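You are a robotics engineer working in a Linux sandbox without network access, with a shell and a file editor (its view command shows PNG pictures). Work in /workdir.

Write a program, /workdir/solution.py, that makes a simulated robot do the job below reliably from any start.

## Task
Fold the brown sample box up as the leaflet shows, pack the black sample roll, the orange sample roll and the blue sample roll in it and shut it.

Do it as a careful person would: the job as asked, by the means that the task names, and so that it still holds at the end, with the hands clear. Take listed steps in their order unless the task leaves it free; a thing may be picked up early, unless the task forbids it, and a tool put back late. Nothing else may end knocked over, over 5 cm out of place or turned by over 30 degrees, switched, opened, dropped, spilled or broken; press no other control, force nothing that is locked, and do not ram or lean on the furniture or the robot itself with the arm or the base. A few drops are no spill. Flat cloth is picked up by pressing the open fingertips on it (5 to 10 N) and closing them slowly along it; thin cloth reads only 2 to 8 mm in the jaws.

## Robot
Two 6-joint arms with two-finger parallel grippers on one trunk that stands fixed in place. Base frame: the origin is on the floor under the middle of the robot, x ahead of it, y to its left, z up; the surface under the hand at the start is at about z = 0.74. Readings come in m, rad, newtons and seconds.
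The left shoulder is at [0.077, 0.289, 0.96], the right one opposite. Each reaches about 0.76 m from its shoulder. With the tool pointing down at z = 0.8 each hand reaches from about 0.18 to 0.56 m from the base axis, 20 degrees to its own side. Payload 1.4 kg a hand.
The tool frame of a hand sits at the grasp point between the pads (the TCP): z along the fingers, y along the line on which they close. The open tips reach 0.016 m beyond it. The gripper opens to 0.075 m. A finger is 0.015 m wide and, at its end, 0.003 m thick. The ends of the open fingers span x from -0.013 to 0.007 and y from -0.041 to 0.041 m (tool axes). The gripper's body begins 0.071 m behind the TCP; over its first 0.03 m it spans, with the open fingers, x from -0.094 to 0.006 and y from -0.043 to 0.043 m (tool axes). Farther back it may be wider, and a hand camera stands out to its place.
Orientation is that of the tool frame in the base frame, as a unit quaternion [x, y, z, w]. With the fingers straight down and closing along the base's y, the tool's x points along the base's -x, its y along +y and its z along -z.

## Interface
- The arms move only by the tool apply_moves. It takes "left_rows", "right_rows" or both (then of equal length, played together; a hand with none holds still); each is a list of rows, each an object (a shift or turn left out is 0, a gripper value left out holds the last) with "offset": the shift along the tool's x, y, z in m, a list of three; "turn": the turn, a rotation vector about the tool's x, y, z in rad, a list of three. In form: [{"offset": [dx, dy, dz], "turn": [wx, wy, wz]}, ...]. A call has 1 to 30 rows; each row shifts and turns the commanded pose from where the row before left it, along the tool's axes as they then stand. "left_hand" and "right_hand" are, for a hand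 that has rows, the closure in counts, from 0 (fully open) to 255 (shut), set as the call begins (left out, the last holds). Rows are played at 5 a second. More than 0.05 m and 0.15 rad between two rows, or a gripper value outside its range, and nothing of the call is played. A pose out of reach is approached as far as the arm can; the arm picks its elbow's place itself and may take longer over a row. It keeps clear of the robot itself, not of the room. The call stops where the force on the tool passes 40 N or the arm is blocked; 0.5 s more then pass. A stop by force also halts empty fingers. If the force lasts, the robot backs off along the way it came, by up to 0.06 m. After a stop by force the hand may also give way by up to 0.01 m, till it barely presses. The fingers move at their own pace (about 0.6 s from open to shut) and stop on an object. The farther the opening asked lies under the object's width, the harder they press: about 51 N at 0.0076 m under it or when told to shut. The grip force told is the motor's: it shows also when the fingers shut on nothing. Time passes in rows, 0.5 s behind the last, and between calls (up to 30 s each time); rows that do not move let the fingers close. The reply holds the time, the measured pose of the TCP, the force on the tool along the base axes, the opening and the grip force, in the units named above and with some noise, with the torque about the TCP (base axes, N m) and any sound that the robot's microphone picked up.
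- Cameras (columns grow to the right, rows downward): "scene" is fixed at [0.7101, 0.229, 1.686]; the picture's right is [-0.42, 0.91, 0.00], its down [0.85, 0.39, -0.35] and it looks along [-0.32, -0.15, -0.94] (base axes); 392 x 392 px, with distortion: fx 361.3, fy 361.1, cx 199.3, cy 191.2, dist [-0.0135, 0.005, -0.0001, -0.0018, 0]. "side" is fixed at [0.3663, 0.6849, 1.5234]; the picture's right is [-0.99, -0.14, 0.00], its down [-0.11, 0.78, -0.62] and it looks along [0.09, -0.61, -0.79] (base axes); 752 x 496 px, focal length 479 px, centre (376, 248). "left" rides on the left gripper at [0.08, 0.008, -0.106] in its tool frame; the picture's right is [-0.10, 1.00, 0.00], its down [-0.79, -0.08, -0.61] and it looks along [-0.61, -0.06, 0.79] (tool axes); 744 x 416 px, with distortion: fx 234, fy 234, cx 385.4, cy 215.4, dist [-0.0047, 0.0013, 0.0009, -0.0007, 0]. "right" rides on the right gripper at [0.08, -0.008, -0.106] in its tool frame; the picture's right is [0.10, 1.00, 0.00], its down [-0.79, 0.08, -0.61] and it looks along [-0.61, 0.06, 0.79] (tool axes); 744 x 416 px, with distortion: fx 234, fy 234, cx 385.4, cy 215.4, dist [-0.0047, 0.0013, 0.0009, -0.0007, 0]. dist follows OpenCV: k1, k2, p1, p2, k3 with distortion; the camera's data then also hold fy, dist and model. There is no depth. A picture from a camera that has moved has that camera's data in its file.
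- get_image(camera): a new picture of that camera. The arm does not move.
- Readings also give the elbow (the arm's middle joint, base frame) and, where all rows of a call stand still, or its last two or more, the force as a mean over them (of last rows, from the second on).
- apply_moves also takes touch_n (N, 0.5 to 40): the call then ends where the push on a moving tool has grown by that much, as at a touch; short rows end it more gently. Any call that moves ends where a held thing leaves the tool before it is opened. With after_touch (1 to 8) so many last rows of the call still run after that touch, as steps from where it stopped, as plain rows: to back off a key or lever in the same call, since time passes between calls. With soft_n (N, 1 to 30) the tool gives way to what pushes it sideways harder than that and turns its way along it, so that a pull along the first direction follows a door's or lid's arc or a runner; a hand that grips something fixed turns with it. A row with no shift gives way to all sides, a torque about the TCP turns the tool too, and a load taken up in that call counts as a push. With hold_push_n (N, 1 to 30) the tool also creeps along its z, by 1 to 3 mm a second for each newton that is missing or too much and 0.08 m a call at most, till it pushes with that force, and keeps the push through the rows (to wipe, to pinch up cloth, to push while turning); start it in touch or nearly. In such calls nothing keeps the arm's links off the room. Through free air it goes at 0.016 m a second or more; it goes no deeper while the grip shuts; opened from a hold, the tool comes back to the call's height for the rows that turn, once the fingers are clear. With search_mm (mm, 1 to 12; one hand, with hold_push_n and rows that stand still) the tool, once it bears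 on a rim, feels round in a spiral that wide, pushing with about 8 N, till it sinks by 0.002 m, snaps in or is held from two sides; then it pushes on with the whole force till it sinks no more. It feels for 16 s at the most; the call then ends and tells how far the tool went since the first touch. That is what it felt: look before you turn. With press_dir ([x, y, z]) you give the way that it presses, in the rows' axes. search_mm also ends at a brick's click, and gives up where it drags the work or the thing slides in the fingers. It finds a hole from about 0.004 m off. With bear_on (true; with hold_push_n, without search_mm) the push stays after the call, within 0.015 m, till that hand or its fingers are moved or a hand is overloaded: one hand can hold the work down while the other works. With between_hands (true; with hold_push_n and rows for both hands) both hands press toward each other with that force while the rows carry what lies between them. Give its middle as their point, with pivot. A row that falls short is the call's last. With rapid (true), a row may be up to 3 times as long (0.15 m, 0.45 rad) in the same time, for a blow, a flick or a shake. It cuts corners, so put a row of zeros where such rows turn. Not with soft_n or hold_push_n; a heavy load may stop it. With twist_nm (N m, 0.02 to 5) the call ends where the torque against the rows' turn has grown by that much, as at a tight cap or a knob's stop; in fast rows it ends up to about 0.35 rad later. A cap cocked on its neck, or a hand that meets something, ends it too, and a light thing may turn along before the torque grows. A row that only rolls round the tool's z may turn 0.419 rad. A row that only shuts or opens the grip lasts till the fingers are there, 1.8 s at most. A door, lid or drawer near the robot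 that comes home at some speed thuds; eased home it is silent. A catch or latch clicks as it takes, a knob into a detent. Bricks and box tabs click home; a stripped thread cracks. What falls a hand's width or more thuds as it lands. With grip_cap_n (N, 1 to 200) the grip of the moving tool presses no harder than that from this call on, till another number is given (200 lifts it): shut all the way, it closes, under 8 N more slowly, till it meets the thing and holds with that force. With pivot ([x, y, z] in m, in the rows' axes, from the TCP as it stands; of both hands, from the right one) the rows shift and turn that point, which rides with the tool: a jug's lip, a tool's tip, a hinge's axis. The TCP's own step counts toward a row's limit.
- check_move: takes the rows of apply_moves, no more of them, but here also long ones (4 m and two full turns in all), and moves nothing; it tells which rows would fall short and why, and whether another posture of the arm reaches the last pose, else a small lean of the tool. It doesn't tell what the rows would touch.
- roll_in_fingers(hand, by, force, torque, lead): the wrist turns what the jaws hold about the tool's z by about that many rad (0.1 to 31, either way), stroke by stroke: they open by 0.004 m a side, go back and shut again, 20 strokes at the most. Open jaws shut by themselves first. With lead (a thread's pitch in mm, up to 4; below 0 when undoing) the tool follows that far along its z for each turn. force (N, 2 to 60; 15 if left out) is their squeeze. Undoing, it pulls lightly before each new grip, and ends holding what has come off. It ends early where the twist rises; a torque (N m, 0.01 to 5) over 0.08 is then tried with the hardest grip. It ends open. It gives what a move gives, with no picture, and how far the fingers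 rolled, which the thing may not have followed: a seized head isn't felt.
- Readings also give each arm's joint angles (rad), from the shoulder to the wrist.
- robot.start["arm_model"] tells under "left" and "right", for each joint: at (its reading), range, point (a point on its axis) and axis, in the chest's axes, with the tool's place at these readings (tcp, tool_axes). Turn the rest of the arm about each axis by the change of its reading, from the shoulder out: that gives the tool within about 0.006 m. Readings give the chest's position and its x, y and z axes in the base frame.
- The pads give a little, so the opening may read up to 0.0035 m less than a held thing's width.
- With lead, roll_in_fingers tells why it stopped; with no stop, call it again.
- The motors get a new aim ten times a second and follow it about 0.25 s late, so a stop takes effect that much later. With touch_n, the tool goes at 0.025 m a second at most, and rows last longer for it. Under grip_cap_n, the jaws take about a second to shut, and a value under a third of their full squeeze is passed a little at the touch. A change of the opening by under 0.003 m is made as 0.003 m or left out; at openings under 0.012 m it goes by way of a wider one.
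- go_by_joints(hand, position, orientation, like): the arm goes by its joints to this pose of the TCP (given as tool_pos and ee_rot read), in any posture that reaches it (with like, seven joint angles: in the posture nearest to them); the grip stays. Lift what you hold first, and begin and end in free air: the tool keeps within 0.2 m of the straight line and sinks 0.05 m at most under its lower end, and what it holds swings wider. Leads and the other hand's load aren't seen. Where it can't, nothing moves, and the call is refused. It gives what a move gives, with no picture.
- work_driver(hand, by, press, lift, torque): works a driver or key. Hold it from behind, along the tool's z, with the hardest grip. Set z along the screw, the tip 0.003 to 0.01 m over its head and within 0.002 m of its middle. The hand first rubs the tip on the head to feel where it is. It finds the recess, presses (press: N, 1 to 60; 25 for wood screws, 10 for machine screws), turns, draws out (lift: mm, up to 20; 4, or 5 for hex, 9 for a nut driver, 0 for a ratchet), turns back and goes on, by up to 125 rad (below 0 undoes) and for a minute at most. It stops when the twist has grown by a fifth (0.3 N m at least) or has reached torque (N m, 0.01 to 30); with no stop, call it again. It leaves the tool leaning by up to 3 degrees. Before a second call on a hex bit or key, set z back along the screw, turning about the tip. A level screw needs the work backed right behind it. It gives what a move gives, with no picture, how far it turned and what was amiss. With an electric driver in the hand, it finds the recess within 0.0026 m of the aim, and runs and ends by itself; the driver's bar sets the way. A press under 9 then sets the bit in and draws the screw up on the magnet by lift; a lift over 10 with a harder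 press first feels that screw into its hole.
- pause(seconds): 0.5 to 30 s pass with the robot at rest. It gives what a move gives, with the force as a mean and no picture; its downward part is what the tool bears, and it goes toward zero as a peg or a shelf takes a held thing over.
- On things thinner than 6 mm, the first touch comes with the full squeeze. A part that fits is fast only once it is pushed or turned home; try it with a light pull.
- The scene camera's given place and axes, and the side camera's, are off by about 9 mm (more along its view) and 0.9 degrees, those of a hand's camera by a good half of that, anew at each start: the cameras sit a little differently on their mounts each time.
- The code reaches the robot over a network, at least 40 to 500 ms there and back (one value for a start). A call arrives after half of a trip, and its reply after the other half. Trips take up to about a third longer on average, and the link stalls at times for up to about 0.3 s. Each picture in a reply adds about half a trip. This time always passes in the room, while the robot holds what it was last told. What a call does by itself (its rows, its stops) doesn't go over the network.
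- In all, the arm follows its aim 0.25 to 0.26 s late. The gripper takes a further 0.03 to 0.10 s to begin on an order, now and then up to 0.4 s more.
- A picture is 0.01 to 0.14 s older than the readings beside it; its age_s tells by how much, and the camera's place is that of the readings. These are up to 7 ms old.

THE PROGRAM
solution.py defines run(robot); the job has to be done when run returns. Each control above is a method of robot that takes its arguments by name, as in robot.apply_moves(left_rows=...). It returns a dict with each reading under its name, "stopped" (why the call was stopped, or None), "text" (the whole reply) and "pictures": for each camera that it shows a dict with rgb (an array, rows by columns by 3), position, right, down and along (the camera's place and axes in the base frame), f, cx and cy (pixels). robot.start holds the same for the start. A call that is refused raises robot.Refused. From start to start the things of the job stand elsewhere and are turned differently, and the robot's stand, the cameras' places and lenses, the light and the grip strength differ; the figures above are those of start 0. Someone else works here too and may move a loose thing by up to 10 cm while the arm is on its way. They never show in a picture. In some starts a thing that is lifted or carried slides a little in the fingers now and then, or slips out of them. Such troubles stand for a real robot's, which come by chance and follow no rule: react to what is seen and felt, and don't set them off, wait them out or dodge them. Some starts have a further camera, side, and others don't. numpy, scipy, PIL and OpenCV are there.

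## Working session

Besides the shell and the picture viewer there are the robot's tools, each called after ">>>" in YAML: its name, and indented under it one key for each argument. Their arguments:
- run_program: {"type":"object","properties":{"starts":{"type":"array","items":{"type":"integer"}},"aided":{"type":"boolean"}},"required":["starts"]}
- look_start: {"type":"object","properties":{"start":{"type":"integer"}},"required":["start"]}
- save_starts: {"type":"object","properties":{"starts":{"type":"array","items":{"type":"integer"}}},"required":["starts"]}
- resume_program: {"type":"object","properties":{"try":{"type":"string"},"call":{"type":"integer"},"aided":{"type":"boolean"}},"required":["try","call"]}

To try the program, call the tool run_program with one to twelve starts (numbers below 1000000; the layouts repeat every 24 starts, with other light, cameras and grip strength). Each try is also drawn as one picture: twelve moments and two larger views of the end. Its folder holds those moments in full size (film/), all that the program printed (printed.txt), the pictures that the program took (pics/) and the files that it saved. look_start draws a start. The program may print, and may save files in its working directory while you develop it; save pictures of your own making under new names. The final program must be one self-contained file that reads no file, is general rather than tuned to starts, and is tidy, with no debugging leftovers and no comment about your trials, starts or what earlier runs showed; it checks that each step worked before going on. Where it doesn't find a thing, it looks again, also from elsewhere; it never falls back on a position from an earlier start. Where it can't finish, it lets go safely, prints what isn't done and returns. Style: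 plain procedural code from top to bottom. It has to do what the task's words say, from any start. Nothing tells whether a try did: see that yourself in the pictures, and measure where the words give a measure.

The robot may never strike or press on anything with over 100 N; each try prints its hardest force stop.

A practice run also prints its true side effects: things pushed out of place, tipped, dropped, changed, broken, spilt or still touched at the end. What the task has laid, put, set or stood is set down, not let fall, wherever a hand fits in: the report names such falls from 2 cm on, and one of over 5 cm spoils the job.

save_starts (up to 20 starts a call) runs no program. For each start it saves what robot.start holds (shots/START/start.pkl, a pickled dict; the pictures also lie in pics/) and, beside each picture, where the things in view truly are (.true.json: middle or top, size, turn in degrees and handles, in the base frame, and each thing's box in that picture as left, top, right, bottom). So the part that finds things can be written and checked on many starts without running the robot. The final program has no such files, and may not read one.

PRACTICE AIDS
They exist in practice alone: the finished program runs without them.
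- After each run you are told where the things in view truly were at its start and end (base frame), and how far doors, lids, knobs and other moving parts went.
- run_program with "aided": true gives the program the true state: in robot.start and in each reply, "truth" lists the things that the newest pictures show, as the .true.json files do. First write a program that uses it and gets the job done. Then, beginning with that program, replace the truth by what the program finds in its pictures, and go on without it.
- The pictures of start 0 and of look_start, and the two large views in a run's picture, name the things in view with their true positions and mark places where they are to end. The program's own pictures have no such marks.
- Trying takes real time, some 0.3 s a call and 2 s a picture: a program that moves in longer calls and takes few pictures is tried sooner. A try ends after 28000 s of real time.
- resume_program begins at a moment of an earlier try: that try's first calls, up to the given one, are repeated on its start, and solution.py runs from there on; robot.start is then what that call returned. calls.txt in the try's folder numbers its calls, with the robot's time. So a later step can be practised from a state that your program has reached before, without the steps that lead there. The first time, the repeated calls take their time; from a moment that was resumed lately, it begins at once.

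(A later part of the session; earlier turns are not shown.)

```bash
cd /workdir; cat src/e_fold.py
```

```text
# ------------------------------------------------------------------ sliding the blank

SIDES = ('right side', 'left side')
BACK_EARS, FRONT_EARS = ('left back ear', 'right back ear'), ('left front ear', 'right front ear')


# spots on the blank's edge, with the heading into the card; the last is on its face, for when something stands too near
EDGES = [*[(u * su, v, 90 + 90 * su) for su in (1, -1)
           for u, v in ((.077, -.157), (.119, -.1), (.12, -.035), (.12, .035), (.119, .1), (.107, .18), (.107, .25), (.066, .305))],
         *[(u, v, inward) for u in (-.04, .04) for v, inward in ((-.172, 90), (.3175, -90))], (-.02, .065, 180)]
MIDDLE, SPREAD = np.array([0, 0.07, 0]), 0.13


def slid(spot, way):
    """The blank's poses, centimetre by centimetre, as a fingertip pushes it this way at a spot of its edge."""
    turn = np.cross(spot - MIDDLE, way) / SPREAD ** 2
    time = 0.01 / np.linalg.norm(way + np.cross(turn, spot - MIDDLE))
    step = shift(time * way) @ spin(turn, np.degrees(time), MIDDLE)
    return np.array([np.linalg.matrix_power(step, count) for count in range(13)])


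def edge_tools(u, v, inward):
    """Shut fingers on the table beside the edge, with a steep side of theirs to it."""
    return [tip_at((u, v, 0) - 0.003 * heading(inward), spin(heading(inward - 90), lean) @ downward(inward + yaw, pitch))
            for yaw, pitch, lean in ((90, 0, 0), (-90, 0, 0), (90, 20, 0), (-90, 20, 0), (90, -15, 0), (-90, -15, 0),
                                     (135, 15, 0), (-135, 15, 0), (90, 10, -20), (-90, 10, -20), (180, 12, 0), (180, 28, 0),
                                     (0, 25, 0))]


def best_push(goals, worth):
    """The push that brings the blank nearest to a goal: the hand, its poses to begin with, and the blank's poses."""
    pushes = [(u, v, inward, aside) for u, v, inward in EDGES for aside in (0, 18, -18)]
    boxes = now.box @ np.array([slid(np.array([u, v, 0]), heading(inward + aside)) for u, v, inward, aside in pushes])
    tools = np.array([edge_tools(*push[:3]) for push in pushes])
    outside = np.array([shift(-0.022 * heading(push[2])) for push in pushes])[:, None] @ tools
    starts = np.stack([shift(0.05 * Z) @ outside, shift(-0.004 * Z) @ outside, shift(-0.004 * Z) @ tools], 2)
    short = (distance(place_of(boxes)[..., None, :], goals) - 0.1 * worth).min(-1) + 0.001 * np.arange(boxes.shape[1])
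    short[-3:] += 0.06
    free = room(boxes) > min(room(now.box) - 0.05, 0.2)
    costs = []
    for hand in SIGN:
        suits = np.minimum(ease(hand, boxes[:, :, None] @ starts[:, None, :, 2]), ease(hand, now.box @ starts).min(-1)[:, None])
        suits = np.minimum.accumulate(suits * free[..., None], 1).clip(0, 0.5)
        costs.append((short[..., None] - 0.02 * suits + 0.03 * rank(tools[0]) + (suits < 0.15))[:, 2:])
    hand, push, count, tool = np.unravel_index(np.argmin(costs), np.shape(costs))
    if np.min(costs) > 0.9:
        raise Stuck('the blank lies where I cannot push it')
    return list(SIGN)[hand], starts[push, tool], inverse(now.box) @ boxes[push, :count + 3]


def push_blank(hand, starts, slides):
    above, outside, tool = starts
    park(OTHER[hand])
    approach(hand, above, 0)
    settle(hand, command_for(hand, shift(0.016 * Z) @ outside), 4)
    look(hand)
    press = 10 if panel_at(carried(outside, TIP)) < 255 else 4
    move(hand, *[pushing(hand, each, -press * Z) for each in (outside, *(slides @ tool))], step=0.012)
    for _ in range(3):
        short = (carried(command_for(hand, slides[-1] @ tool), TIP) - carried(reading(hand), TIP)) * [1, 1, 0]
        if np.linalg.norm(short) > 0.004:
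            move(hand, shift(short) @ now.command[hand], step=0.012)
    now.box, now.seen[hand] = now.box @ slides[-1], now.seen[hand] @ slides[-1]
    withdraw(hand, 0.07)
    see_again(hand)


def slide_blank_for(*needs):
    """Push the flat blank by its edges till it lies in the middle between the arms, where it suits the needs."""
    def central(places):
        return np.minimum((0.15 - places[..., 1]) / 0.1, (48 - places[..., 2]) / 30)

    worth = np.minimum(rate_places(*needs), central(PLACES))
    goals = worth > 0.6 * worth.max()
    for pushes in range(10):
        here = min(room(now.box), central(place_of(now.box)), *[meets(now.box, *need) for need in needs])
        if here > min(0.25, 0.6 * worth.max()) - 0.02 * pushes:
            return
        push_blank(*best_push(PLACES[goals], worth[goals]))
    raise Stuck('the blank does not slide to where I can fold it')


# ------------------------------------------------------------------ holding the card down

def hold_ways(u, v, headings):
    """Ways to stand the shut fingers on a spot of the card, leaning out toward one of the headings."""
    tools = np.array([tip_at((u, v, CARD), leaning(yaw, toward, lean))
                      for toward in headings for lean in (20, 30, 10) for yaw in range(0, 360, 30)])
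    return np.stack([shift(Z * z) @ tools for z in (0, 0.06, -0.015)], 1)


def clear_of(ways, gaps, enough):
    """The ways whose gap is wide enough, or else those that come nearest to it."""
    return ways[gaps >= min(enough, gaps.max() - 0.001)]


def floor_holds(v):
    ways = hold_ways(0, v, 90 * np.sign(v) + np.array([0, 30, -30]))
    return clear_of(ways, clearance(ways[:, 0], 0, surface(now.folds, BACK_EARS + FRONT_EARS)), 0.005)


def hold_down(hand, ways, work, force):
    """Press the card on the table, clear of the poses at which the other hand will work."""
    tool, above, _ = choose(hand, ways, arm_balls(OTHER[hand], now.box @ work).reshape(-1, 4))
    park(OTHER[hand])
    approach(hand, above, 0)
    settle(hand, command_for(hand, shift(0.012 * Z) @ tool))
    move(hand, pushing(hand, tool, force * Z), pushing(hand, tool, force), step=0.012)


# ------------------------------------------------------------------ holding card by its faces

BACK = shift(-0.045 * Z)
OVERBENT, SLACK = 148, 15
CARRYING = [(slant, v) for slant in (0, 20, -20) for v in (0.03, -0.03)]


def grips_on(spot, headings):
    """Tool poses in the flat blank, with the fingertips at a spot and the card between the pads."""
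    return np.array([tip_at((*spot, CARD / 2), pose_of((0, 0, 0), np.c_[np.cross(up, heading(h)), up, heading(h)]))
                     for h in headings for up in (Z, -Z)])


def grip_held(hand, panel):
    held = inverse(frame(panel, now.folds)) @ in_box(hand)
    return grips_on(carried(held, TIP)[:2], [np.degrees(np.arctan2(held[1, 2], held[0, 2]))])[int(held[2, 1] < 0)]


def rest_after(panel, angle):
    """Where a crease springs back to when it has been bent to this angle."""
    return np.clip(now.folds[panel], 0.61 * angle - 2, 1.39 * angle + 9)


def turning(panel, grips, first, last):
    """For each grip: backed off, at the panel, turning it from first to last, back to its rest, and backed off."""
    rest = rest_after(panel, last)
    angles = (*np.linspace(first, last, 6), (last + rest) / 2, rest)
    tools = np.array([frame(panel, {**now.folds, panel: angle}) for angle in angles]) @ grips[:, None]
    entry = tools[:, :1].copy()
    entry[..., :3, 3] += carried(frame(panel, now.folds) @ grips[:, None], TIP) - carried(entry, TIP)
    return np.concatenate([entry @ BACK, entry, tools, tools[:, -1:] @ BACK], 1)


def take(hand, panel, tool, width=0.03):
    """Bring the open jaws over a panel, following it if it is seen elsewhere, and shut them on it."""
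    grip = inverse(frame(panel, now.folds)) @ tool
    approach(hand, tool @ BACK, width)
    settle(hand, command_for(hand, frame(panel, now.folds) @ grip @ shift(-0.03 * Z)))
    look(hand)
    tool = frame(panel, now.folds) @ grip
    correct(hand, command_for(hand, tool), 6)
    if (inverse(tool) @ in_box(hand))[2, 3] < -0.012:
        raise Stuck('the fingers do not get over the card')
    shut_on_card(hand)


def shut_on_card(hand):
    set_jaws(hand, 0, 60, 4)
    if opening(hand) < 0.001:
        raise Stuck('the fingers shut on nothing')


def let_go(hand, tool, width=0.025):
    set_jaws(hand, width)
    move(hand, command_for(hand, tool @ BACK))
    look(hand)


def overbend(hand, way, seconds, most, bent=None):
    """Lead a held panel along its way, keep it a while at the farthest, and bring it back to its rest."""
    move(hand, *[command_for(hand, tool) for tool in way[2:-3]])
    if bent:
        expect(6, bent)
        look(hand)
    correct(hand, command_for(hand, way[-4]), most)
    wait(seconds)
    move(hand, *[command_for(hand, tool) for tool in way[-3:-1]])


def carry_for(hand, tool, *needs):
    """With the box held at this tool pose, bring it to the best place for what comes next."""
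    start = place_of(now.box)
    worth = rate_places(*needs)
    places = PLACES[worth > 0]
    boxes = lying_at(start + np.array([0.33, 0.67, 1])[:, None, None] * (places - start))
    holdable = rate(hand, boxes, np.array([[tool, tool @ BACK]]))[..., 0].min(0)
    worth = np.minimum(worth[worth > 0], 2 * holdable) - detour(places)
    if len(places) and holdable[worth.argmax()] > 0:
        boxes = boxes[:, worth.argmax()]
        seen = boxes @ inverse(now.box) @ now.seen[hand]
        move(hand, *[command_for(hand, tool, box) for box in (*(shift(0.003 * Z) @ seen), seen[-1])], step=0.02, turn_step=0.1)
        now.box, now.seen[hand] = boxes[-1], seen[-1]


def wall_grips(slants, angles=None):
    """Grips on the standing side walls, with room for the fingers beside ears that are folded in."""
    highest = max(now.folds[side] for side in SIDES)
    angles = angles or {side: np.clip(now.folds[side], 72, 90) for side in SIDES if now.folds[side] > min(highest - 1, 50)}
    tools = np.array([frame(side, angles) @ grip for slant, v in slants for su, side in zip((1, -1), SIDES) if side in angles
                      for grip in grips_on((0.099 * su, v), [90 + 90 * su + su * slant])])
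    ears = surface(now.folds, ['lid', *[ear for ear in BACK_EARS + FRONT_EARS if now.folds[ear] > 40]])
    return clear_of(tools, clearance(tools @ shift(0.008 * Z), 0.03, ears), 0.004)


def side_at(tool):
    return SIDES[int(tool[0, 3] < 0)]


def move_box_for(*needs):
    """Take the box by a side wall and set it where it suits the needs."""
    for _ in range(3):
        place = better_place(*needs)
        if place is None:
            break
        tools = wall_grips(CARRYING)
        ways, boxes = np.stack([tools, tools @ BACK], 1), lying_at(np.linspace(place_of(now.box), place, 5))
        worth = {hand: np.minimum.accumulate(rate(hand, boxes, ways)).clip(0, 0.5).sum(0) - rank(ways) for hand in SIGN}
        hand = max(SIGN, key=lambda hand: worth[hand].max())
        tool = tools[worth[hand].argmax()]
        park(OTHER[hand])
        take(hand, side_at(tool), tool)
        carry_for(hand, tool, *needs)
        let_go(hand, tool, 0.03)


# ------------------------------------------------------------------ the side walls

WIDE = 0.034
SIDES_UP, SIDES_SQUARE = (82, 93), 85.5
HEAVES = [(lean, yaw, pitch) for lean in (20, 12) for yaw, pitch in ((-90, 12), (-90, 0), (-90, 24), (90, -12), (90, -24))]
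NUDGE, HEAVE = np.array([0, 4, 10, 16, 22, 28]), np.array([3.5, 8, 15, 25, 35, 45, 55, 64])
FAR_EDGE = np.array([0.1198, 0.02, 0.0005])


def heaved(angle):
    """The blank, turned up about the crease of its left side wall."""
    return inverse(frame('left side', {'left side': angle}))


def edge_pad(angle, yaw, lean, pitch, up=0.0):
    """Open jaws, leant out over the right side wall; the outer pad meets its cut edge, so far up from the tip."""
    return tip_at(carried(heaved(angle), FAR_EDGE), spin(Y, lean) @ downward(yaw, pitch), TIP - up * Z - Y * sin(yaw) * WIDE / 2)


def under_edge(angle, lean, yaw, pitch):
    return edge_pad(angle, yaw, lean, pitch, np.interp(angle, (4, 50), (0.012, 0.017)))


def heave_ways():
    """Above the edge; pressing on it while the blank is nudged up; under it while the blank is heaved up."""
    return np.array([[shift(0.02, 0, 0.07) @ edge_pad(0, yaw, lean, pitch),
                      *[edge_pad(angle, yaw, 12 - 0.3 * angle, pitch) for angle in NUDGE],
                      *[under_edge(angle, lean, yaw, pitch) for angle in HEAVE]] for lean, yaw, pitch in HEAVES])


def clamp_ways():
    ways = hold_ways(-0.094, -0.03, (-135, -110, -160))
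    lifted = np.vstack([carried(heaved(angle), surface({}, ['floor', 'front wall', 'inner wall'])) for angle in (35, 70)])
    return clear_of(ways, clearance(ways[:, 0], 0, lifted), 0.004)


def see_lift(above):
    """By how many degrees the clamped blank stands off the table. Its edge is from now on where it is seen."""
    travel('left', command_for('left', above), 0.8)
    view, flat = picture('left'), now.seen['left']
    seen, _, _, agrees = max([see_box(view, flat @ heaved(angle), {**now.folds, 'left side': angle}, now.doubts)
                              for angle in (2, 10, 20)], key=lambda sight: sight[-1])
    if agrees < 0.5:
        raise Stuck('the blank is not where it should be')
    edge = carried(seen, FAR_EDGE)
    lift = np.degrees(np.arcsin(np.clip((edge[2] - flat[2, 3]) / 0.2, 0, 1)))
    flat = lying_at(place_of(seen))
    now.seen['left'] = shift(edge - carried(flat @ heaved(lift), FAR_EDGE)) @ flat
    return lift


def nudge_blank(tools):
    """Friction on the cut edge lifts the blank far enough for the crease to keep it a little off the table."""
    settle('left', command_for('left', shift(0.01, 0, 0.008) @ tools[0]))
    look('left')
    move('left', *[pushing('left', tools[0], force) for force in (-4 * Z, -7 * X - 3 * Z)], step=0.012)
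    up = [pushing('left', tool, heaved(angle)[:3, :3] @ (Z - 7 * X)) for tool, angle in zip(tools, NUDGE)]
    move('left', *up, step=0.025)
    move('left', *up[:1:-1], command_for('left', shift(0.025 * X) @ tools[2]), step=0.02)


def heave_edge(lift, *lean_yaw_pitch):
    """Get the pad under the raised edge, push it far up and shut the jaws on it. False if it has slipped off."""
    angles = [max(lift, HEAVE[0]), *HEAVE[HEAVE > max(lift, HEAVE[0]) + 2]]
    tools = [under_edge(angle, *lean_yaw_pitch) for angle in angles]
    move('left', command_for('left', shift(0.02, 0, 0.006) @ tools[0]))
    move('left', pushing('left', shift(0.016 * X) @ tools[0], -2 * Z), step=0.012)
    for tool, angle in zip(tools, angles):
        push = heaved(angle)[:3, :3] @ (Z - np.interp(angle, (30, 55), (6, 2)) * X)
        move('left', pushing('left', tool, push), step=0.015)
    set_jaws('left', 0, 60, 4)
    return opening('left') > 0.001


def heave_blank():
    """Clamp the left side wall and heave the blank up by its other edge, which ends between the left fingers."""
    ways = heave_ways()
    slide_blank_for(('left', ways[:, ::2]), ('right', clamp_ways()))
    index = best_way('left', ways)[0]
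    above, nudges = ways[index, 0], ways[index, 1:1 + len(NUDGE)]
    park('right')
    approach('left', above, WIDE)
    hold_down('right', clamp_ways(), ways[index], -20 * Z + 3 * X)
    for _ in range(3):
        lift = see_lift(above)
        if lift < 4:
            nudge_blank(nudges)
            lift = see_lift(above)
        if heave_edge(lift, *HEAVES[index]):
            break
        move('left', command_for('left', shift(0.06 * Z) @ above), **jaws('left', WIDE))
    else:
        raise Stuck("the blank's edge slips off the finger")
    expect(15, {'left side': 35, 'right side': 20})
    _, yaw, pitch = HEAVES[index]
    grip = grips_on((0.103, 0.02), [180 - pitch * sin(yaw)])[int(yaw < 0)]
    lower = [command_for('left', heaved(angle) @ frame('right side', {'right side': fold}) @ grip)
             for angle, fold in ((68, 8), (40, 38), (20, 60), (0, 82))]
    move('left', lower[0])
    wait(15)
    move('left', lower[1])
    move('right', reading('right'), command_for('right', shift(-0.01, -0.03, 0.06) @ in_box('right')))
    park('right')
    move('left', *lower[2:])
    expect(10, {'left side': 35, 'right side': 80})
    see_again('left')


def side_grips(side):
    su = np.sign(PANELS[side][1][0])
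    return np.vstack([grips_on((0.102 * su, v), [90 + 90 * su + slant])
                      for slant in (0, 15, -15, 30, -30) for v in (0, -0.04)])


def side_takes(side):
    return turning(side, side_grips(side), min(now.folds[side] + SLACK, 90), 90)[:, [0, 1, 4, 7]]


def fold_held_side(side, last):
    """Bend a side wall far past square, or back if it leans in; the table keeps the floor from following."""
    way = turning(side, grip_held('left', side)[None], 90, last)[0]
    carry_for('left', way[2], ('left', way[None, 2:]))
    overbend('left', shift(-0.002 * Z) @ way, 20 if last > 90 else 0.5, 4)
    expect(5, {side: 88})
    expect(12, {ear: -18 for ear in BACK_EARS + FRONT_EARS if PANELS[ear][0] == side})
    other_is_up = min(now.folds[each] for each in SIDES) > 70
    carry_for('left', way[-2], *(ear_needs('left', BACK_EARS) if other_is_up else
                                 [('left', side_takes(min(SIDES, key=now.folds.get)))]))
    let_go('left', way[-2])


def fold_side(side):
    last = 58 if now.folds[side] > 90 else OVERBENT + 2 * now.attempt
    move_box_for(('left', side_takes(side)))
    takes, turns = side_takes(side), turning(side, side_grips(side), 90, last)[:, [2, 5, 7]]
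    suits = np.minimum(rate('left', now.box, takes), 0.4) - rank(takes)
    for i in np.argsort(-suits)[:6]:
        suits[i] += 1 + min(rate_places(('left', turns[i:i + 1])).max(), 0.4)
    park('right')
    take('left', side, takes[suits.argmax(), 1])
    move('left', *[command_for('left', tool) for tool in takes[suits.argmax(), 2:]])
    expect(6, {side: 88})
    see_again('left')
    fold_held_side(side, last)


def fold_sides():
    crooked = [side for side in SIDES if not SIDES_UP[0] <= now.folds[side] <= SIDES_UP[1]]
    if now.folds['right side'] < 35:
        heave_blank()
        fold_held_side('right side', OVERBENT)
        crooked = ['left side']
    for side in crooked:
        fold_side(side)


def square_sides():
    """A side wall that leans out lets the front wall overshoot. Held a little past square, it stays upright."""
    for side in [side for side in SIDES if now.folds[side] < SIDES_SQUARE]:
        tools = wall_grips(CARRYING, {side: 93 + now.attempt})
        ways = np.stack([tools, tools @ BACK], 1)
        hand = max(SIGN, key=lambda hand: best_way(hand, ways)[1])
        tool = choose(hand, ways)[0]
        park(OTHER[hand])
        take(hand, side, tool)
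        move(hand, pushing(hand, tool, -4 * Z))
        wait(10)
        expect(4, {side: 88})
        let_go(hand, tool, 0.03)


# ------------------------------------------------------------------ the ears

def ear_ways(ear, first, last):
    su, sv = np.sign(PANELS[ear][1])
    grips = grips_on((0.099 * su, 0.113 * sv), 90 + 90 * su + su * sv * np.array([12, 0, 24, -10]))
    ways = turning(ear, grips, first, last)
    return clear_of(ways, clearance(ways[:, -4], CARD, surface(now.folds, [PANELS[ear][0]])), 0.002)


def ear_needs(hand, ears):
    return [*[(hand, ear_ways(ear, -8, OVERBENT)[:, [2, 4, 6, 7]]) for ear in ears],
            (OTHER[hand], floor_holds(-0.108 * SIGN[hand]))]


def best_ear_way(hand, ear, aim, near=None):
    """The best way to turn an ear, and how far it leads: to the aim, or as far as the wrist can in one go."""
    for last in (aim, 125, 100, 75):
        ways = ear_ways(ear, now.folds[ear] + SLACK, last)
        index, suits = best_way(hand, ways, near)
        if suits > 0.05:
            break
    return ways[index], last


def fold_ears(hand, ears, aim, enough):
    """One hand presses the floor on the table; the other takes each ear from above and turns it far in."""
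    ears = [ear for ear in ears if now.folds[ear] < enough]
    if not ears:
        return
    aim += 2 * now.attempt
    move_box_for(*ear_needs(hand, ears))
    work = np.vstack([best_ear_way(hand, ear, aim)[0] for ear in ears])
    hold_down(OTHER[hand], floor_holds(-0.108 * SIGN[hand]), work, -18 * Z)
    for ear in ears:
        for _ in range(2):
            way, last = best_ear_way(hand, ear, aim, other_arm(hand))
            rest = rest_after(ear, last)
            take(hand, ear, way[1])
            overbend(hand, way, 15 if last == aim else 0.5, 8, {ear: last})
            expect(8, {ear: rest})
            let_go(hand, way[-2])
            if last == aim:
                break
    withdraw(hand, 0.02)
    park(hand)
    withdraw(OTHER[hand])
```

```bash
cd /workdir; cat src/f_front.py src/g_lid.py
```

```text
# ------------------------------------------------------------------ the front wall

STRIP = ('front wall', 'wall top', 'inner wall')
ROLL_WIDTH, ROLL_AT = 0.05, -0.036
LOCKED, SPRUNG = dict(zip(STRIP, (89, 79, 100))), dict(zip(STRIP, (55, 50, 55)))

# the folds of the strip; the tool's lean; the push along v and z
ROLL_OVER = [(21, 0, 0, 20, 0, 0), (36, 1, 1, 28, 0, 1), (55, 3, 2, 28, 1, 1), (76, 6, 4, 25, 2, 0), (88, 14, 9, 20, 3, -1),
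             (89, 35, 12, 14, 3, -3), (89, 55, 12, 8, 2, -5)]


def tipping_ways():
    """Ways to hold a side wall and tip the box forward about its front crease."""
    tips = np.array([spin(X, angle, np.array([0, -0.0866, 0])) for angle in np.linspace(0, 55, 6)])
    grips = wall_grips([(slant, v) for v in (-0.045, -0.033) for slant in (22, 12, 32, 0)])
    return np.concatenate([grips[:, None] @ BACK, tips @ grips[:, None]], 1)


def tip_box():
    """Tip the box onto its front wall: the table bends that wall, which then stays off the table."""
    move_box_for(('right', tipping_ways()))
    tools = choose('right', tipping_ways())[1:]
    park('left')
    take('right', side_at(tools[0]), tools[0])
    move('right', *[pushing('right', tool, -min(3 + i, 6) * Z) for i, tool in enumerate(tools[1:])], turn_step=0.07)
    wait(8)
    move('right', *[command_for('right', tool) for tool in tools[::-1]])
    expect(10, {'front wall': 28})
    carry_for('right', tools[0], *roll_over_needs())
    let_go('right', tools[0], 0.03)


def roll_over_ways():
    """The finger that is nearer to the lid follows one spot of the inner wall; the other ends outside the front wall."""
    ways, bent = [], [now.folds[panel] - 12 for panel in STRIP]
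    for pitch in (25, 18, 32):
        tools = [tip_at(carried(frame('inner wall', dict(zip(STRIP, np.maximum(folds, bent)))), (ROLL_AT, -0.16, 0)),
                        spin(X, lean) @ downward(0, pitch), TIP + Y * (ROLL_WIDTH / 2 + 0.001))
                 for *folds, lean, _, _ in ROLL_OVER]
        pinch, aside = [tip_at((ROLL_AT, -0.0832, z), downward(0, each)) for z, each in ((0.009, pitch), (0.015, 38))]
        start = shift(0, -0.025, 0) @ tools[0]
        ways.append([shift(0.06 * Z) @ start, start, *tools, pinch, aside, shift(0.06 * Z) @ aside])
    return np.array(ways)


def top_press_ways():
    tools = np.array([tip_at((0.064, -0.081, 0.041), downward(yaw, pitch))
                      for yaw, pitch in ((-70, 0), (-70, -10), (65, -12), (65, -20))])
    return np.stack([tools, shift(0.025, 0.04, 0.05) @ tools, shift(-0.03 * Z) @ tools], 1)


def roll_over_needs():
    ways = roll_over_ways()
    return [('right', ways[:, [1, 3, 5, 7, 9, 10]]), ('left', top_press_ways()), ('left', top_press_ways()[:, :2], ways[0, -2]),
            ('left', floor_holds(0.025))]


def press_wall_top():
    """Press on the wall top, a little farther in or out each time, till the tabs click into their slots."""
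    tool, vantage = choose('left', top_press_ways()[:, :2], other_arm('left'))
    withdraw('left')
    approach('left', vantage, 0)
    for offset in (0, -0.004, 0.004, -0.008, 0.008):
        aim = shift(offset * Y) @ tool
        settle('left', command_for('left', shift(0.014 * Z) @ aim))
        for push in (5, 12, 19, 25):
            move('left', pushing('left', aim, -push * Z), step=0.008)
            if now.clicked or tip_in_box('left')[2] < 0.026:
                break
        move('left', command_for('left', shift(0.02 * Z) @ aim))
        if now.clicked:
            break
    move('left', command_for('left', vantage))


def push_inner_wall_down(top, bottom):
    """Down from where the finger has got to, no harder than it takes; if the ears are in the way, also backward."""
    top = shift((tip_in_box('right') - carried(top, TIP)) * Y) @ top
    low, high = carried(np.array([bottom, top]), TIP)[:, 2]
    effort, height = 8, tip_in_box('right')[2]
    while effort < 28 and height > low + 0.004:
        tool = blend(bottom, top, np.interp(height - 0.006, (low, high), (0, 1)))
        push = [0, min(0.7 * (18 - effort), 1 if height > 0.044 else -4), -min(effort, 18)]
        move('right', pushing('right', tool, push), step=0.012, **jaws('right', ROLL_WIDTH if height > 0.035 else 0.044))
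        before, height = height, tip_in_box('right')[2]
        effort = effort + 3 if height > before - 0.003 else max(effort - 1.5, 6)
    if height > 0.024:
        raise Stuck('the inner wall does not pass the ears')


def roll_front_wall_over():
    """One finger leads the strip up and over the ears, the jaws pinch it shut, and the other hand presses it home."""
    move_box_for(*roll_over_needs())
    way = choose('right', roll_over_ways())
    above, start, *tools, pinch, aside, clear = way
    hold_down('left', floor_holds(0.025), way, -25 * Z)
    approach('right', above, ROLL_WIDTH)
    move('right', command_for('right', start), step=0.01)
    correct('right', command_for('right', start), 4)
    now.clicked = False
    for tool, stage in zip(tools, ROLL_OVER):
        move('right', pushing('right', tool, [0, *stage[-2:]]), step=0.012)
    push_inner_wall_down(tools[-1], pinch)
    move('right', *[command_for('right', pinch)] * 5, **jaws('right', 0))
    for _ in range(3):
        if opening('right') > 0.01:
            set_jaws('right', 0, rows=5)
    if not 0.0065 < opening('right') < 0.013:
        raise Stuck('the pinch did not bring the inner wall to the front wall')
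    set_jaws('right', 0, 14)
    move('right', command_for('right', aside))
    expect(3, {**dict.fromkeys(SIDES, 89), **dict.fromkeys(FRONT_EARS, 90), **dict(zip(STRIP, (90, 73, 107)))})
    if not now.clicked:
        press_wall_top()
    expect(3, LOCKED if now.clicked else SPRUNG)
    set_jaws('right', 0.03 if now.clicked else 0.075, rows=3)
    move('right', reading('right'), command_for('right', clear))


def front_wall_holds():
    overlook('left', STRIP[:1])
    if now.clicked and now.folds['front wall'] > 75 or best_match(now.view, now.seen['left'], SPRUNG, LOCKED):
        expect(1, {**dict.fromkeys(SIDES, 89), **dict.fromkeys(FRONT_EARS, 90), **LOCKED})
        return True
    return False


# ------------------------------------------------------------------ the back wall, and the lid's wings and flap

LID, WINGS = ('back wall', 'lid'), ('right lid wing', 'left lid wing')
NOSE = spin(X, 25, np.array([0, -0.088, 0]))
FLAP_REST = 76, 86
FLAP_GRIPS = grips_on((0, 0.3), -90 + np.array([0, 15, -15, 30, -30]))


def lid_tilt():
    return now.folds['back wall'] + now.folds['lid']


def front_holds():
    tools = np.array([tip_at((u, -0.083, 0.018), downward(yaw, pitch)) for pitch in (15, 0, 28)
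                      for u in (0, -0.03) for yaw in (0, 180)])
    return np.stack([tools, tools @ BACK, shift(-0.015 * Z) @ tools, NOSE @ tools], 1)


def hold_front(*needs):
    """Grip the finished front wall, carry the box to where it suits the needs, and press it on the table."""
    if now.hold is None:
        move_box_for(('right', front_holds()))
        park('left')
        tool = choose('right', front_holds())[0]
        take('right', 'floor', tool)
        now.hold = tool
    needs = (*needs, ('right', np.array([[now.hold, shift(-0.015 * Z) @ now.hold, NOSE @ now.hold]])))
    if better_place(*needs) is not None:
        move('right', command_for('right', now.hold))
        look('right')
        carry_for('right', now.hold, *needs)
    bear_down()


def bear_down():
    move('right', pushing('right', now.hold, -14 * Z), step=0.012)


def release_front():
    move('right', reading('right'))
    let_go('right', in_box('right'), 0.03)
    now.hold = None


def led(panel, grip, tilts, angles, pulls=0.0):
    """Tool poses that lead a held panel through tilts of the lid and angles of its own, and pull the lid taut."""
    return [shift(0, pull * cos(tilt), pull * sin(tilt))
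            @ frame(panel, {**now.folds, 'back wall': tilt - now.folds['lid'], panel: angle}) @ grip
            for tilt, angle, pull in np.broadcast(tilts, angles, pulls)]


def with_ends(tools):
    return [tools[0] @ BACK, *tools, tools[-1] @ BACK]


def swing_ways():
    """A slack lid would bend at its own crease, and not at the back wall's."""
    first = NOSE @ frame('lid flap', {**now.folds, 'lid flap': now.folds['lid flap'] + SLACK})
    tilts, pulls = (45, 58, 70, 83, 97, 80, 62), np.array([5, 10, 14, 14, 14, 10, 3]) / 1000
    return np.array([with_ends([first @ grip, *led('lid flap', grip, tilts, 0, pulls)]) for grip in FLAP_GRIPS])


def raise_back_wall():
    """The right hand tips the box forward, so that the left can take the lid by its flap and swing it up."""
    hold_front(('left', swing_ways()))
    way = choose('left', swing_ways(), other_arm('left'))
    move('right', *[command_for('right', shift(0.003 * Z) @ blend(now.hold, NOSE @ now.hold, part)) for part in (0, 1)])
    flat, now.box = now.box, now.box @ NOSE
    expect(5, {panel: now.folds[panel] for panel in LID})
    take('left', 'lid flap', inverse(NOSE) @ way[1], 0.04)
    now.seen['left'], now.box = now.seen['left'] @ inverse(NOSE), flat
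    move('left', command_for('left', blend(way[1], way[2], 0.5)))
    move('right', command_for('right', now.hold))
    bear_down()
    overbend('left', way, 30, 8)
    expect(8, {'back wall': 36, 'lid': 10, 'lid flap': 0})
    let_go('left', way[-2])


def lid_is_up(tilt):
    overlook('left', LID)
    return lid_tilt() > tilt and now.folds['back wall'] > 28 - 5 * now.attempt


def wing_ways(wing, last):
    su, first = np.sign(PANELS[wing][1][0]), now.folds[wing] + 10
    turns = [*(first + (last - first) * np.array([0, 0.2, 0.4, 0.6, 0.8, 1, 0.8])), rest_after(wing, last)]
    grips = [grips_on((0.094 * su, 0.257), [-90 - su * slant])[int((su > 0) == camera_in)]
             for camera_in, slant in ((True, 20), (True, 10), (True, 30), (True, 0), (False, 35), (False, 48))]
    return np.array([with_ends(led(wing, grip, lid_tilt() + rise * np.array([0, 0.5, 0.9, 1, 1, 1, 1, 0.6]), turns))
                     for grip in grips for rise in (15, 0, 30)])


def flap_ways(last):
    rest, pulls = rest_after('lid flap', last), np.array([0, 4, 6, 6, 6, 6, 4, 0]) / 1000
    turns = [*np.linspace(now.folds['lid flap'] + SLACK, last, 6), (last + rest) / 2, rest]
    return np.array([with_ends(led('lid flap', grip, [*np.linspace(lid_tilt(), low, 6), low + 5, min(lid_tilt(), low + 15)],
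                                   turns, pulls)) for low in (38, 30, 22) for grip in FLAP_GRIPS])


def fold_in_air(panel, ways, last):
    """Take a panel of the raised lid by its faces, turn it well past square and keep it there a while."""
    hold_front(('left', ways[:, ::2]), ('left', ways))
    way = choose('left', ways, other_arm('left'))
    take('left', panel, way[1], 0.045)
    overbend('left', way, 30 if last > 125 else 0.5, 8)
    expect(8, {panel: rest_after(panel, last), **{each: now.folds[each] for each in LID}})
    let_go('left', way[-2])


def fold_wings(enough):
    for wing in [wing for wing in WINGS if now.folds[wing] < enough]:
        aim = OVERBENT + 2 + 2 * now.attempt
        if now.folds[wing] < 40 and rate_places(('left', wing_ways(wing, aim)[:, ::2]), ('right', front_holds())).max() < 0.3:
            fold_in_air(wing, wing_ways(wing, 100), 100)
            overlook('left', WINGS)
        fold_in_air(wing, wing_ways(wing, aim), aim)
        overlook('left', WINGS)


def fold_flap():
    """The flap is left a little short of square: its spring against the front wall is what keeps the lid shut."""
    aim = 52 if now.folds['lid flap'] > FLAP_REST[1] else 137 + 3 * now.attempt
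    fold_in_air('lid flap', flap_ways(aim), aim)


# ------------------------------------------------------------------ pushing the lid

LID_PUSHES = [(lean, aside) for lean in (48, 38) for aside in (10, 0, 25)]


def lid_push(first, last, lean, aside):
    """The shut fingers follow one spot on the back of the lid: their poses, and the directions in which they push."""
    tools, pushes = [], []
    for tilt in np.arange(first, last + 1, 3):
        back = min(0.8 * tilt, 86)
        lid = frame('lid', {'back wall': back, 'lid': tilt - back})
        leant = np.interp(tilt, (60, 130), (lean, 22))
        spot = (0, 0.25, -0.002 - 0.04 * max(sin(110 - tilt - leant), 0))
        tools.append(tip_at(carried(lid, spot), spin(-X, leant) @ downward(0, aside)))
        pushes.append(lid[:3, :3] @ (Z - np.interp(tilt, (60, 100, 140, 175), (0, 0.5, 0.5, 0)) * Y))
    return np.array(tools), np.array(pushes)


def lid_push_ways():
    ways = [lid_push(35, 180, *each)[0][::8] for each in LID_PUSHES]
    return np.array([[shift(0, 0.06, 0.07) @ way[0], shift(0.03 * Y) @ way[0], *way] for way in ways])


def push_lid(last):
    """Push the lid forward, as hard as the hand's lag asks for, till it is there or sticks. The poses so far."""
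    tools, pushes = lid_push(min(lid_tilt(), 110), last, *LID_PUSHES[best_way('left', lid_push_ways())[0]])
    approach('left', shift(0, 0.06, 0.07) @ tools[0], 0)
    move('left', command_for('left', shift(0.035 * Y) @ tools[0]))
    tips, done, force, stride, most = carried(tools, TIP), 0, 2, 4, 6
    for _ in tools:
        aim = min(done + stride, len(tools) - 1)
        move('left', pushing('left', tools[aim], force * pushes[aim]), step=0.015)
        before, tip = done, tip_in_box('left')
        done = np.linalg.norm(tips[:aim + stride] - tip, axis=1).argmin()
        if done >= len(tools) - 2 or (force >= most and done <= before):
            break
        force = np.clip(force + np.clip(200 * (tips[aim] - tip) @ pushes[aim], -2, 2), 0, most)
    return tools[:done + 1]


def leave_lid(tools):
    """Back along the way that the lid was pushed, so that it cannot spring."""
    move('left', *[command_for('left', shift(0.004 * Z) @ tool) for tool in tools[::-3]],
         command_for('left', shift(0, 0.05, 0.05) @ tools[0]), step=0.02)


def stop_ways():
    """The shut fingers against the front wall, clear of it, over it, and past it."""
    tools = np.array([tip_at((0, -0.094, 0.014), spin(X, lean) @ downward(yaw, pitch))
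                      for lean in (33, 25) for yaw in (0, 180) for pitch in (0, 15, -15)])
    return np.stack([shift(0, v, z) @ tools for v, z in ((0, 0), (-0.025, 0.06), (-0.005, 0.035), (0.022, 0.035))], 1)


def closing_needs():
    return [('left', lid_push_ways()), ('right', stop_ways())]


def bend_lid_up():
    """While the box is still held, bend the lid well forward, so that it will stand up out of the way."""
    hold_front(*closing_needs(), *[('right', packing_ways(slot)) for slot in SLOTS])
    tools = push_lid(124)
    wait(30)
    leave_lid(tools)
    expect(8, {'back wall': 47, 'lid': 13})


def lower_lid(height, most):
    """Press the lid down, with so many newtons at most, till the left fingertips are at this height."""
    for _ in range(6):
        above = tip_in_box('left')[2] - height
        if above > 0.002:
            down = now.box[:3, :3] @ (-0.2 * Y - Z) * min(above, 0.01)
            move('left', trailed('left', shift(down) @ reading('left'), most), step=0.008)


def tuck_flap(over, past):
    """Just above the front wall the right fingers push the flap in, and keep it there while the lid goes down."""
    move('right', reading('right'), command_for('right', shift(-0.004 * Y) @ in_box('right')))
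    settle('right', command_for('right', over), 4)
    expect(8, {'back wall': 89, 'lid': 91 - np.degrees(np.arcsin(np.clip((tip_in_box('left')[2] - 0.042) / 0.1256, 0, 1)))})
    look('right')
    correct('right', command_for('right', over), 4)
    lower_lid(0.073, 5)
    correct('right', command_for('right', past), 9, 5)
    lower_lid(tip_in_box('left')[2] - 0.018, 8)
    move('right', command_for('right', over), step=0.008)


def shut_lid():
    """The right fingers keep the box from sliding while the left hand pushes the lid over and down."""
    if better_place(*closing_needs()) is not None:
        hold_front(*closing_needs())
        release_front()
    stop, clear, over, past = choose('right', stop_ways())
    approach('right', clear, 0)
    settle('right', command_for('right', stop), 4)
    tools = push_lid(155)
    if tip_in_box('left')[2] < 0.12:
        tuck_flap(over, past)
        lower_lid(0.038, 10)
    if tip_in_box('left')[2] < 0.054:
        down = in_box('left')
        move('left', pushing('left', shift(-0.003 * Z) @ down, -8 * Z), step=0.008)
        wait(30)
        move('left', command_for('left', down), command_for('left', shift(0.04 * Z) @ down), step=0.003)
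        tools = tools[len(tools) // 3:]
    leave_lid(tools)
    move('right', command_for('right', clear))


def lid_is_shut():
    """First from afar, since the lid may have sprung up; then from near by, and whether its flap is inside."""
    for hand in SIGN:
        park(hand)
    best_match(picture('scene'), now.box, *[dict(zip(LID, folds)) for folds in ((88, 90), (54, 57), (52, 38), (42, 18))])
    overlook('left', LID)
    if lid_tilt() < 171:
        return False
    return best_match(now.view, now.seen['left'], *[{'lid flap': angle} for angle in (88, 25, -15)]) == 0
```

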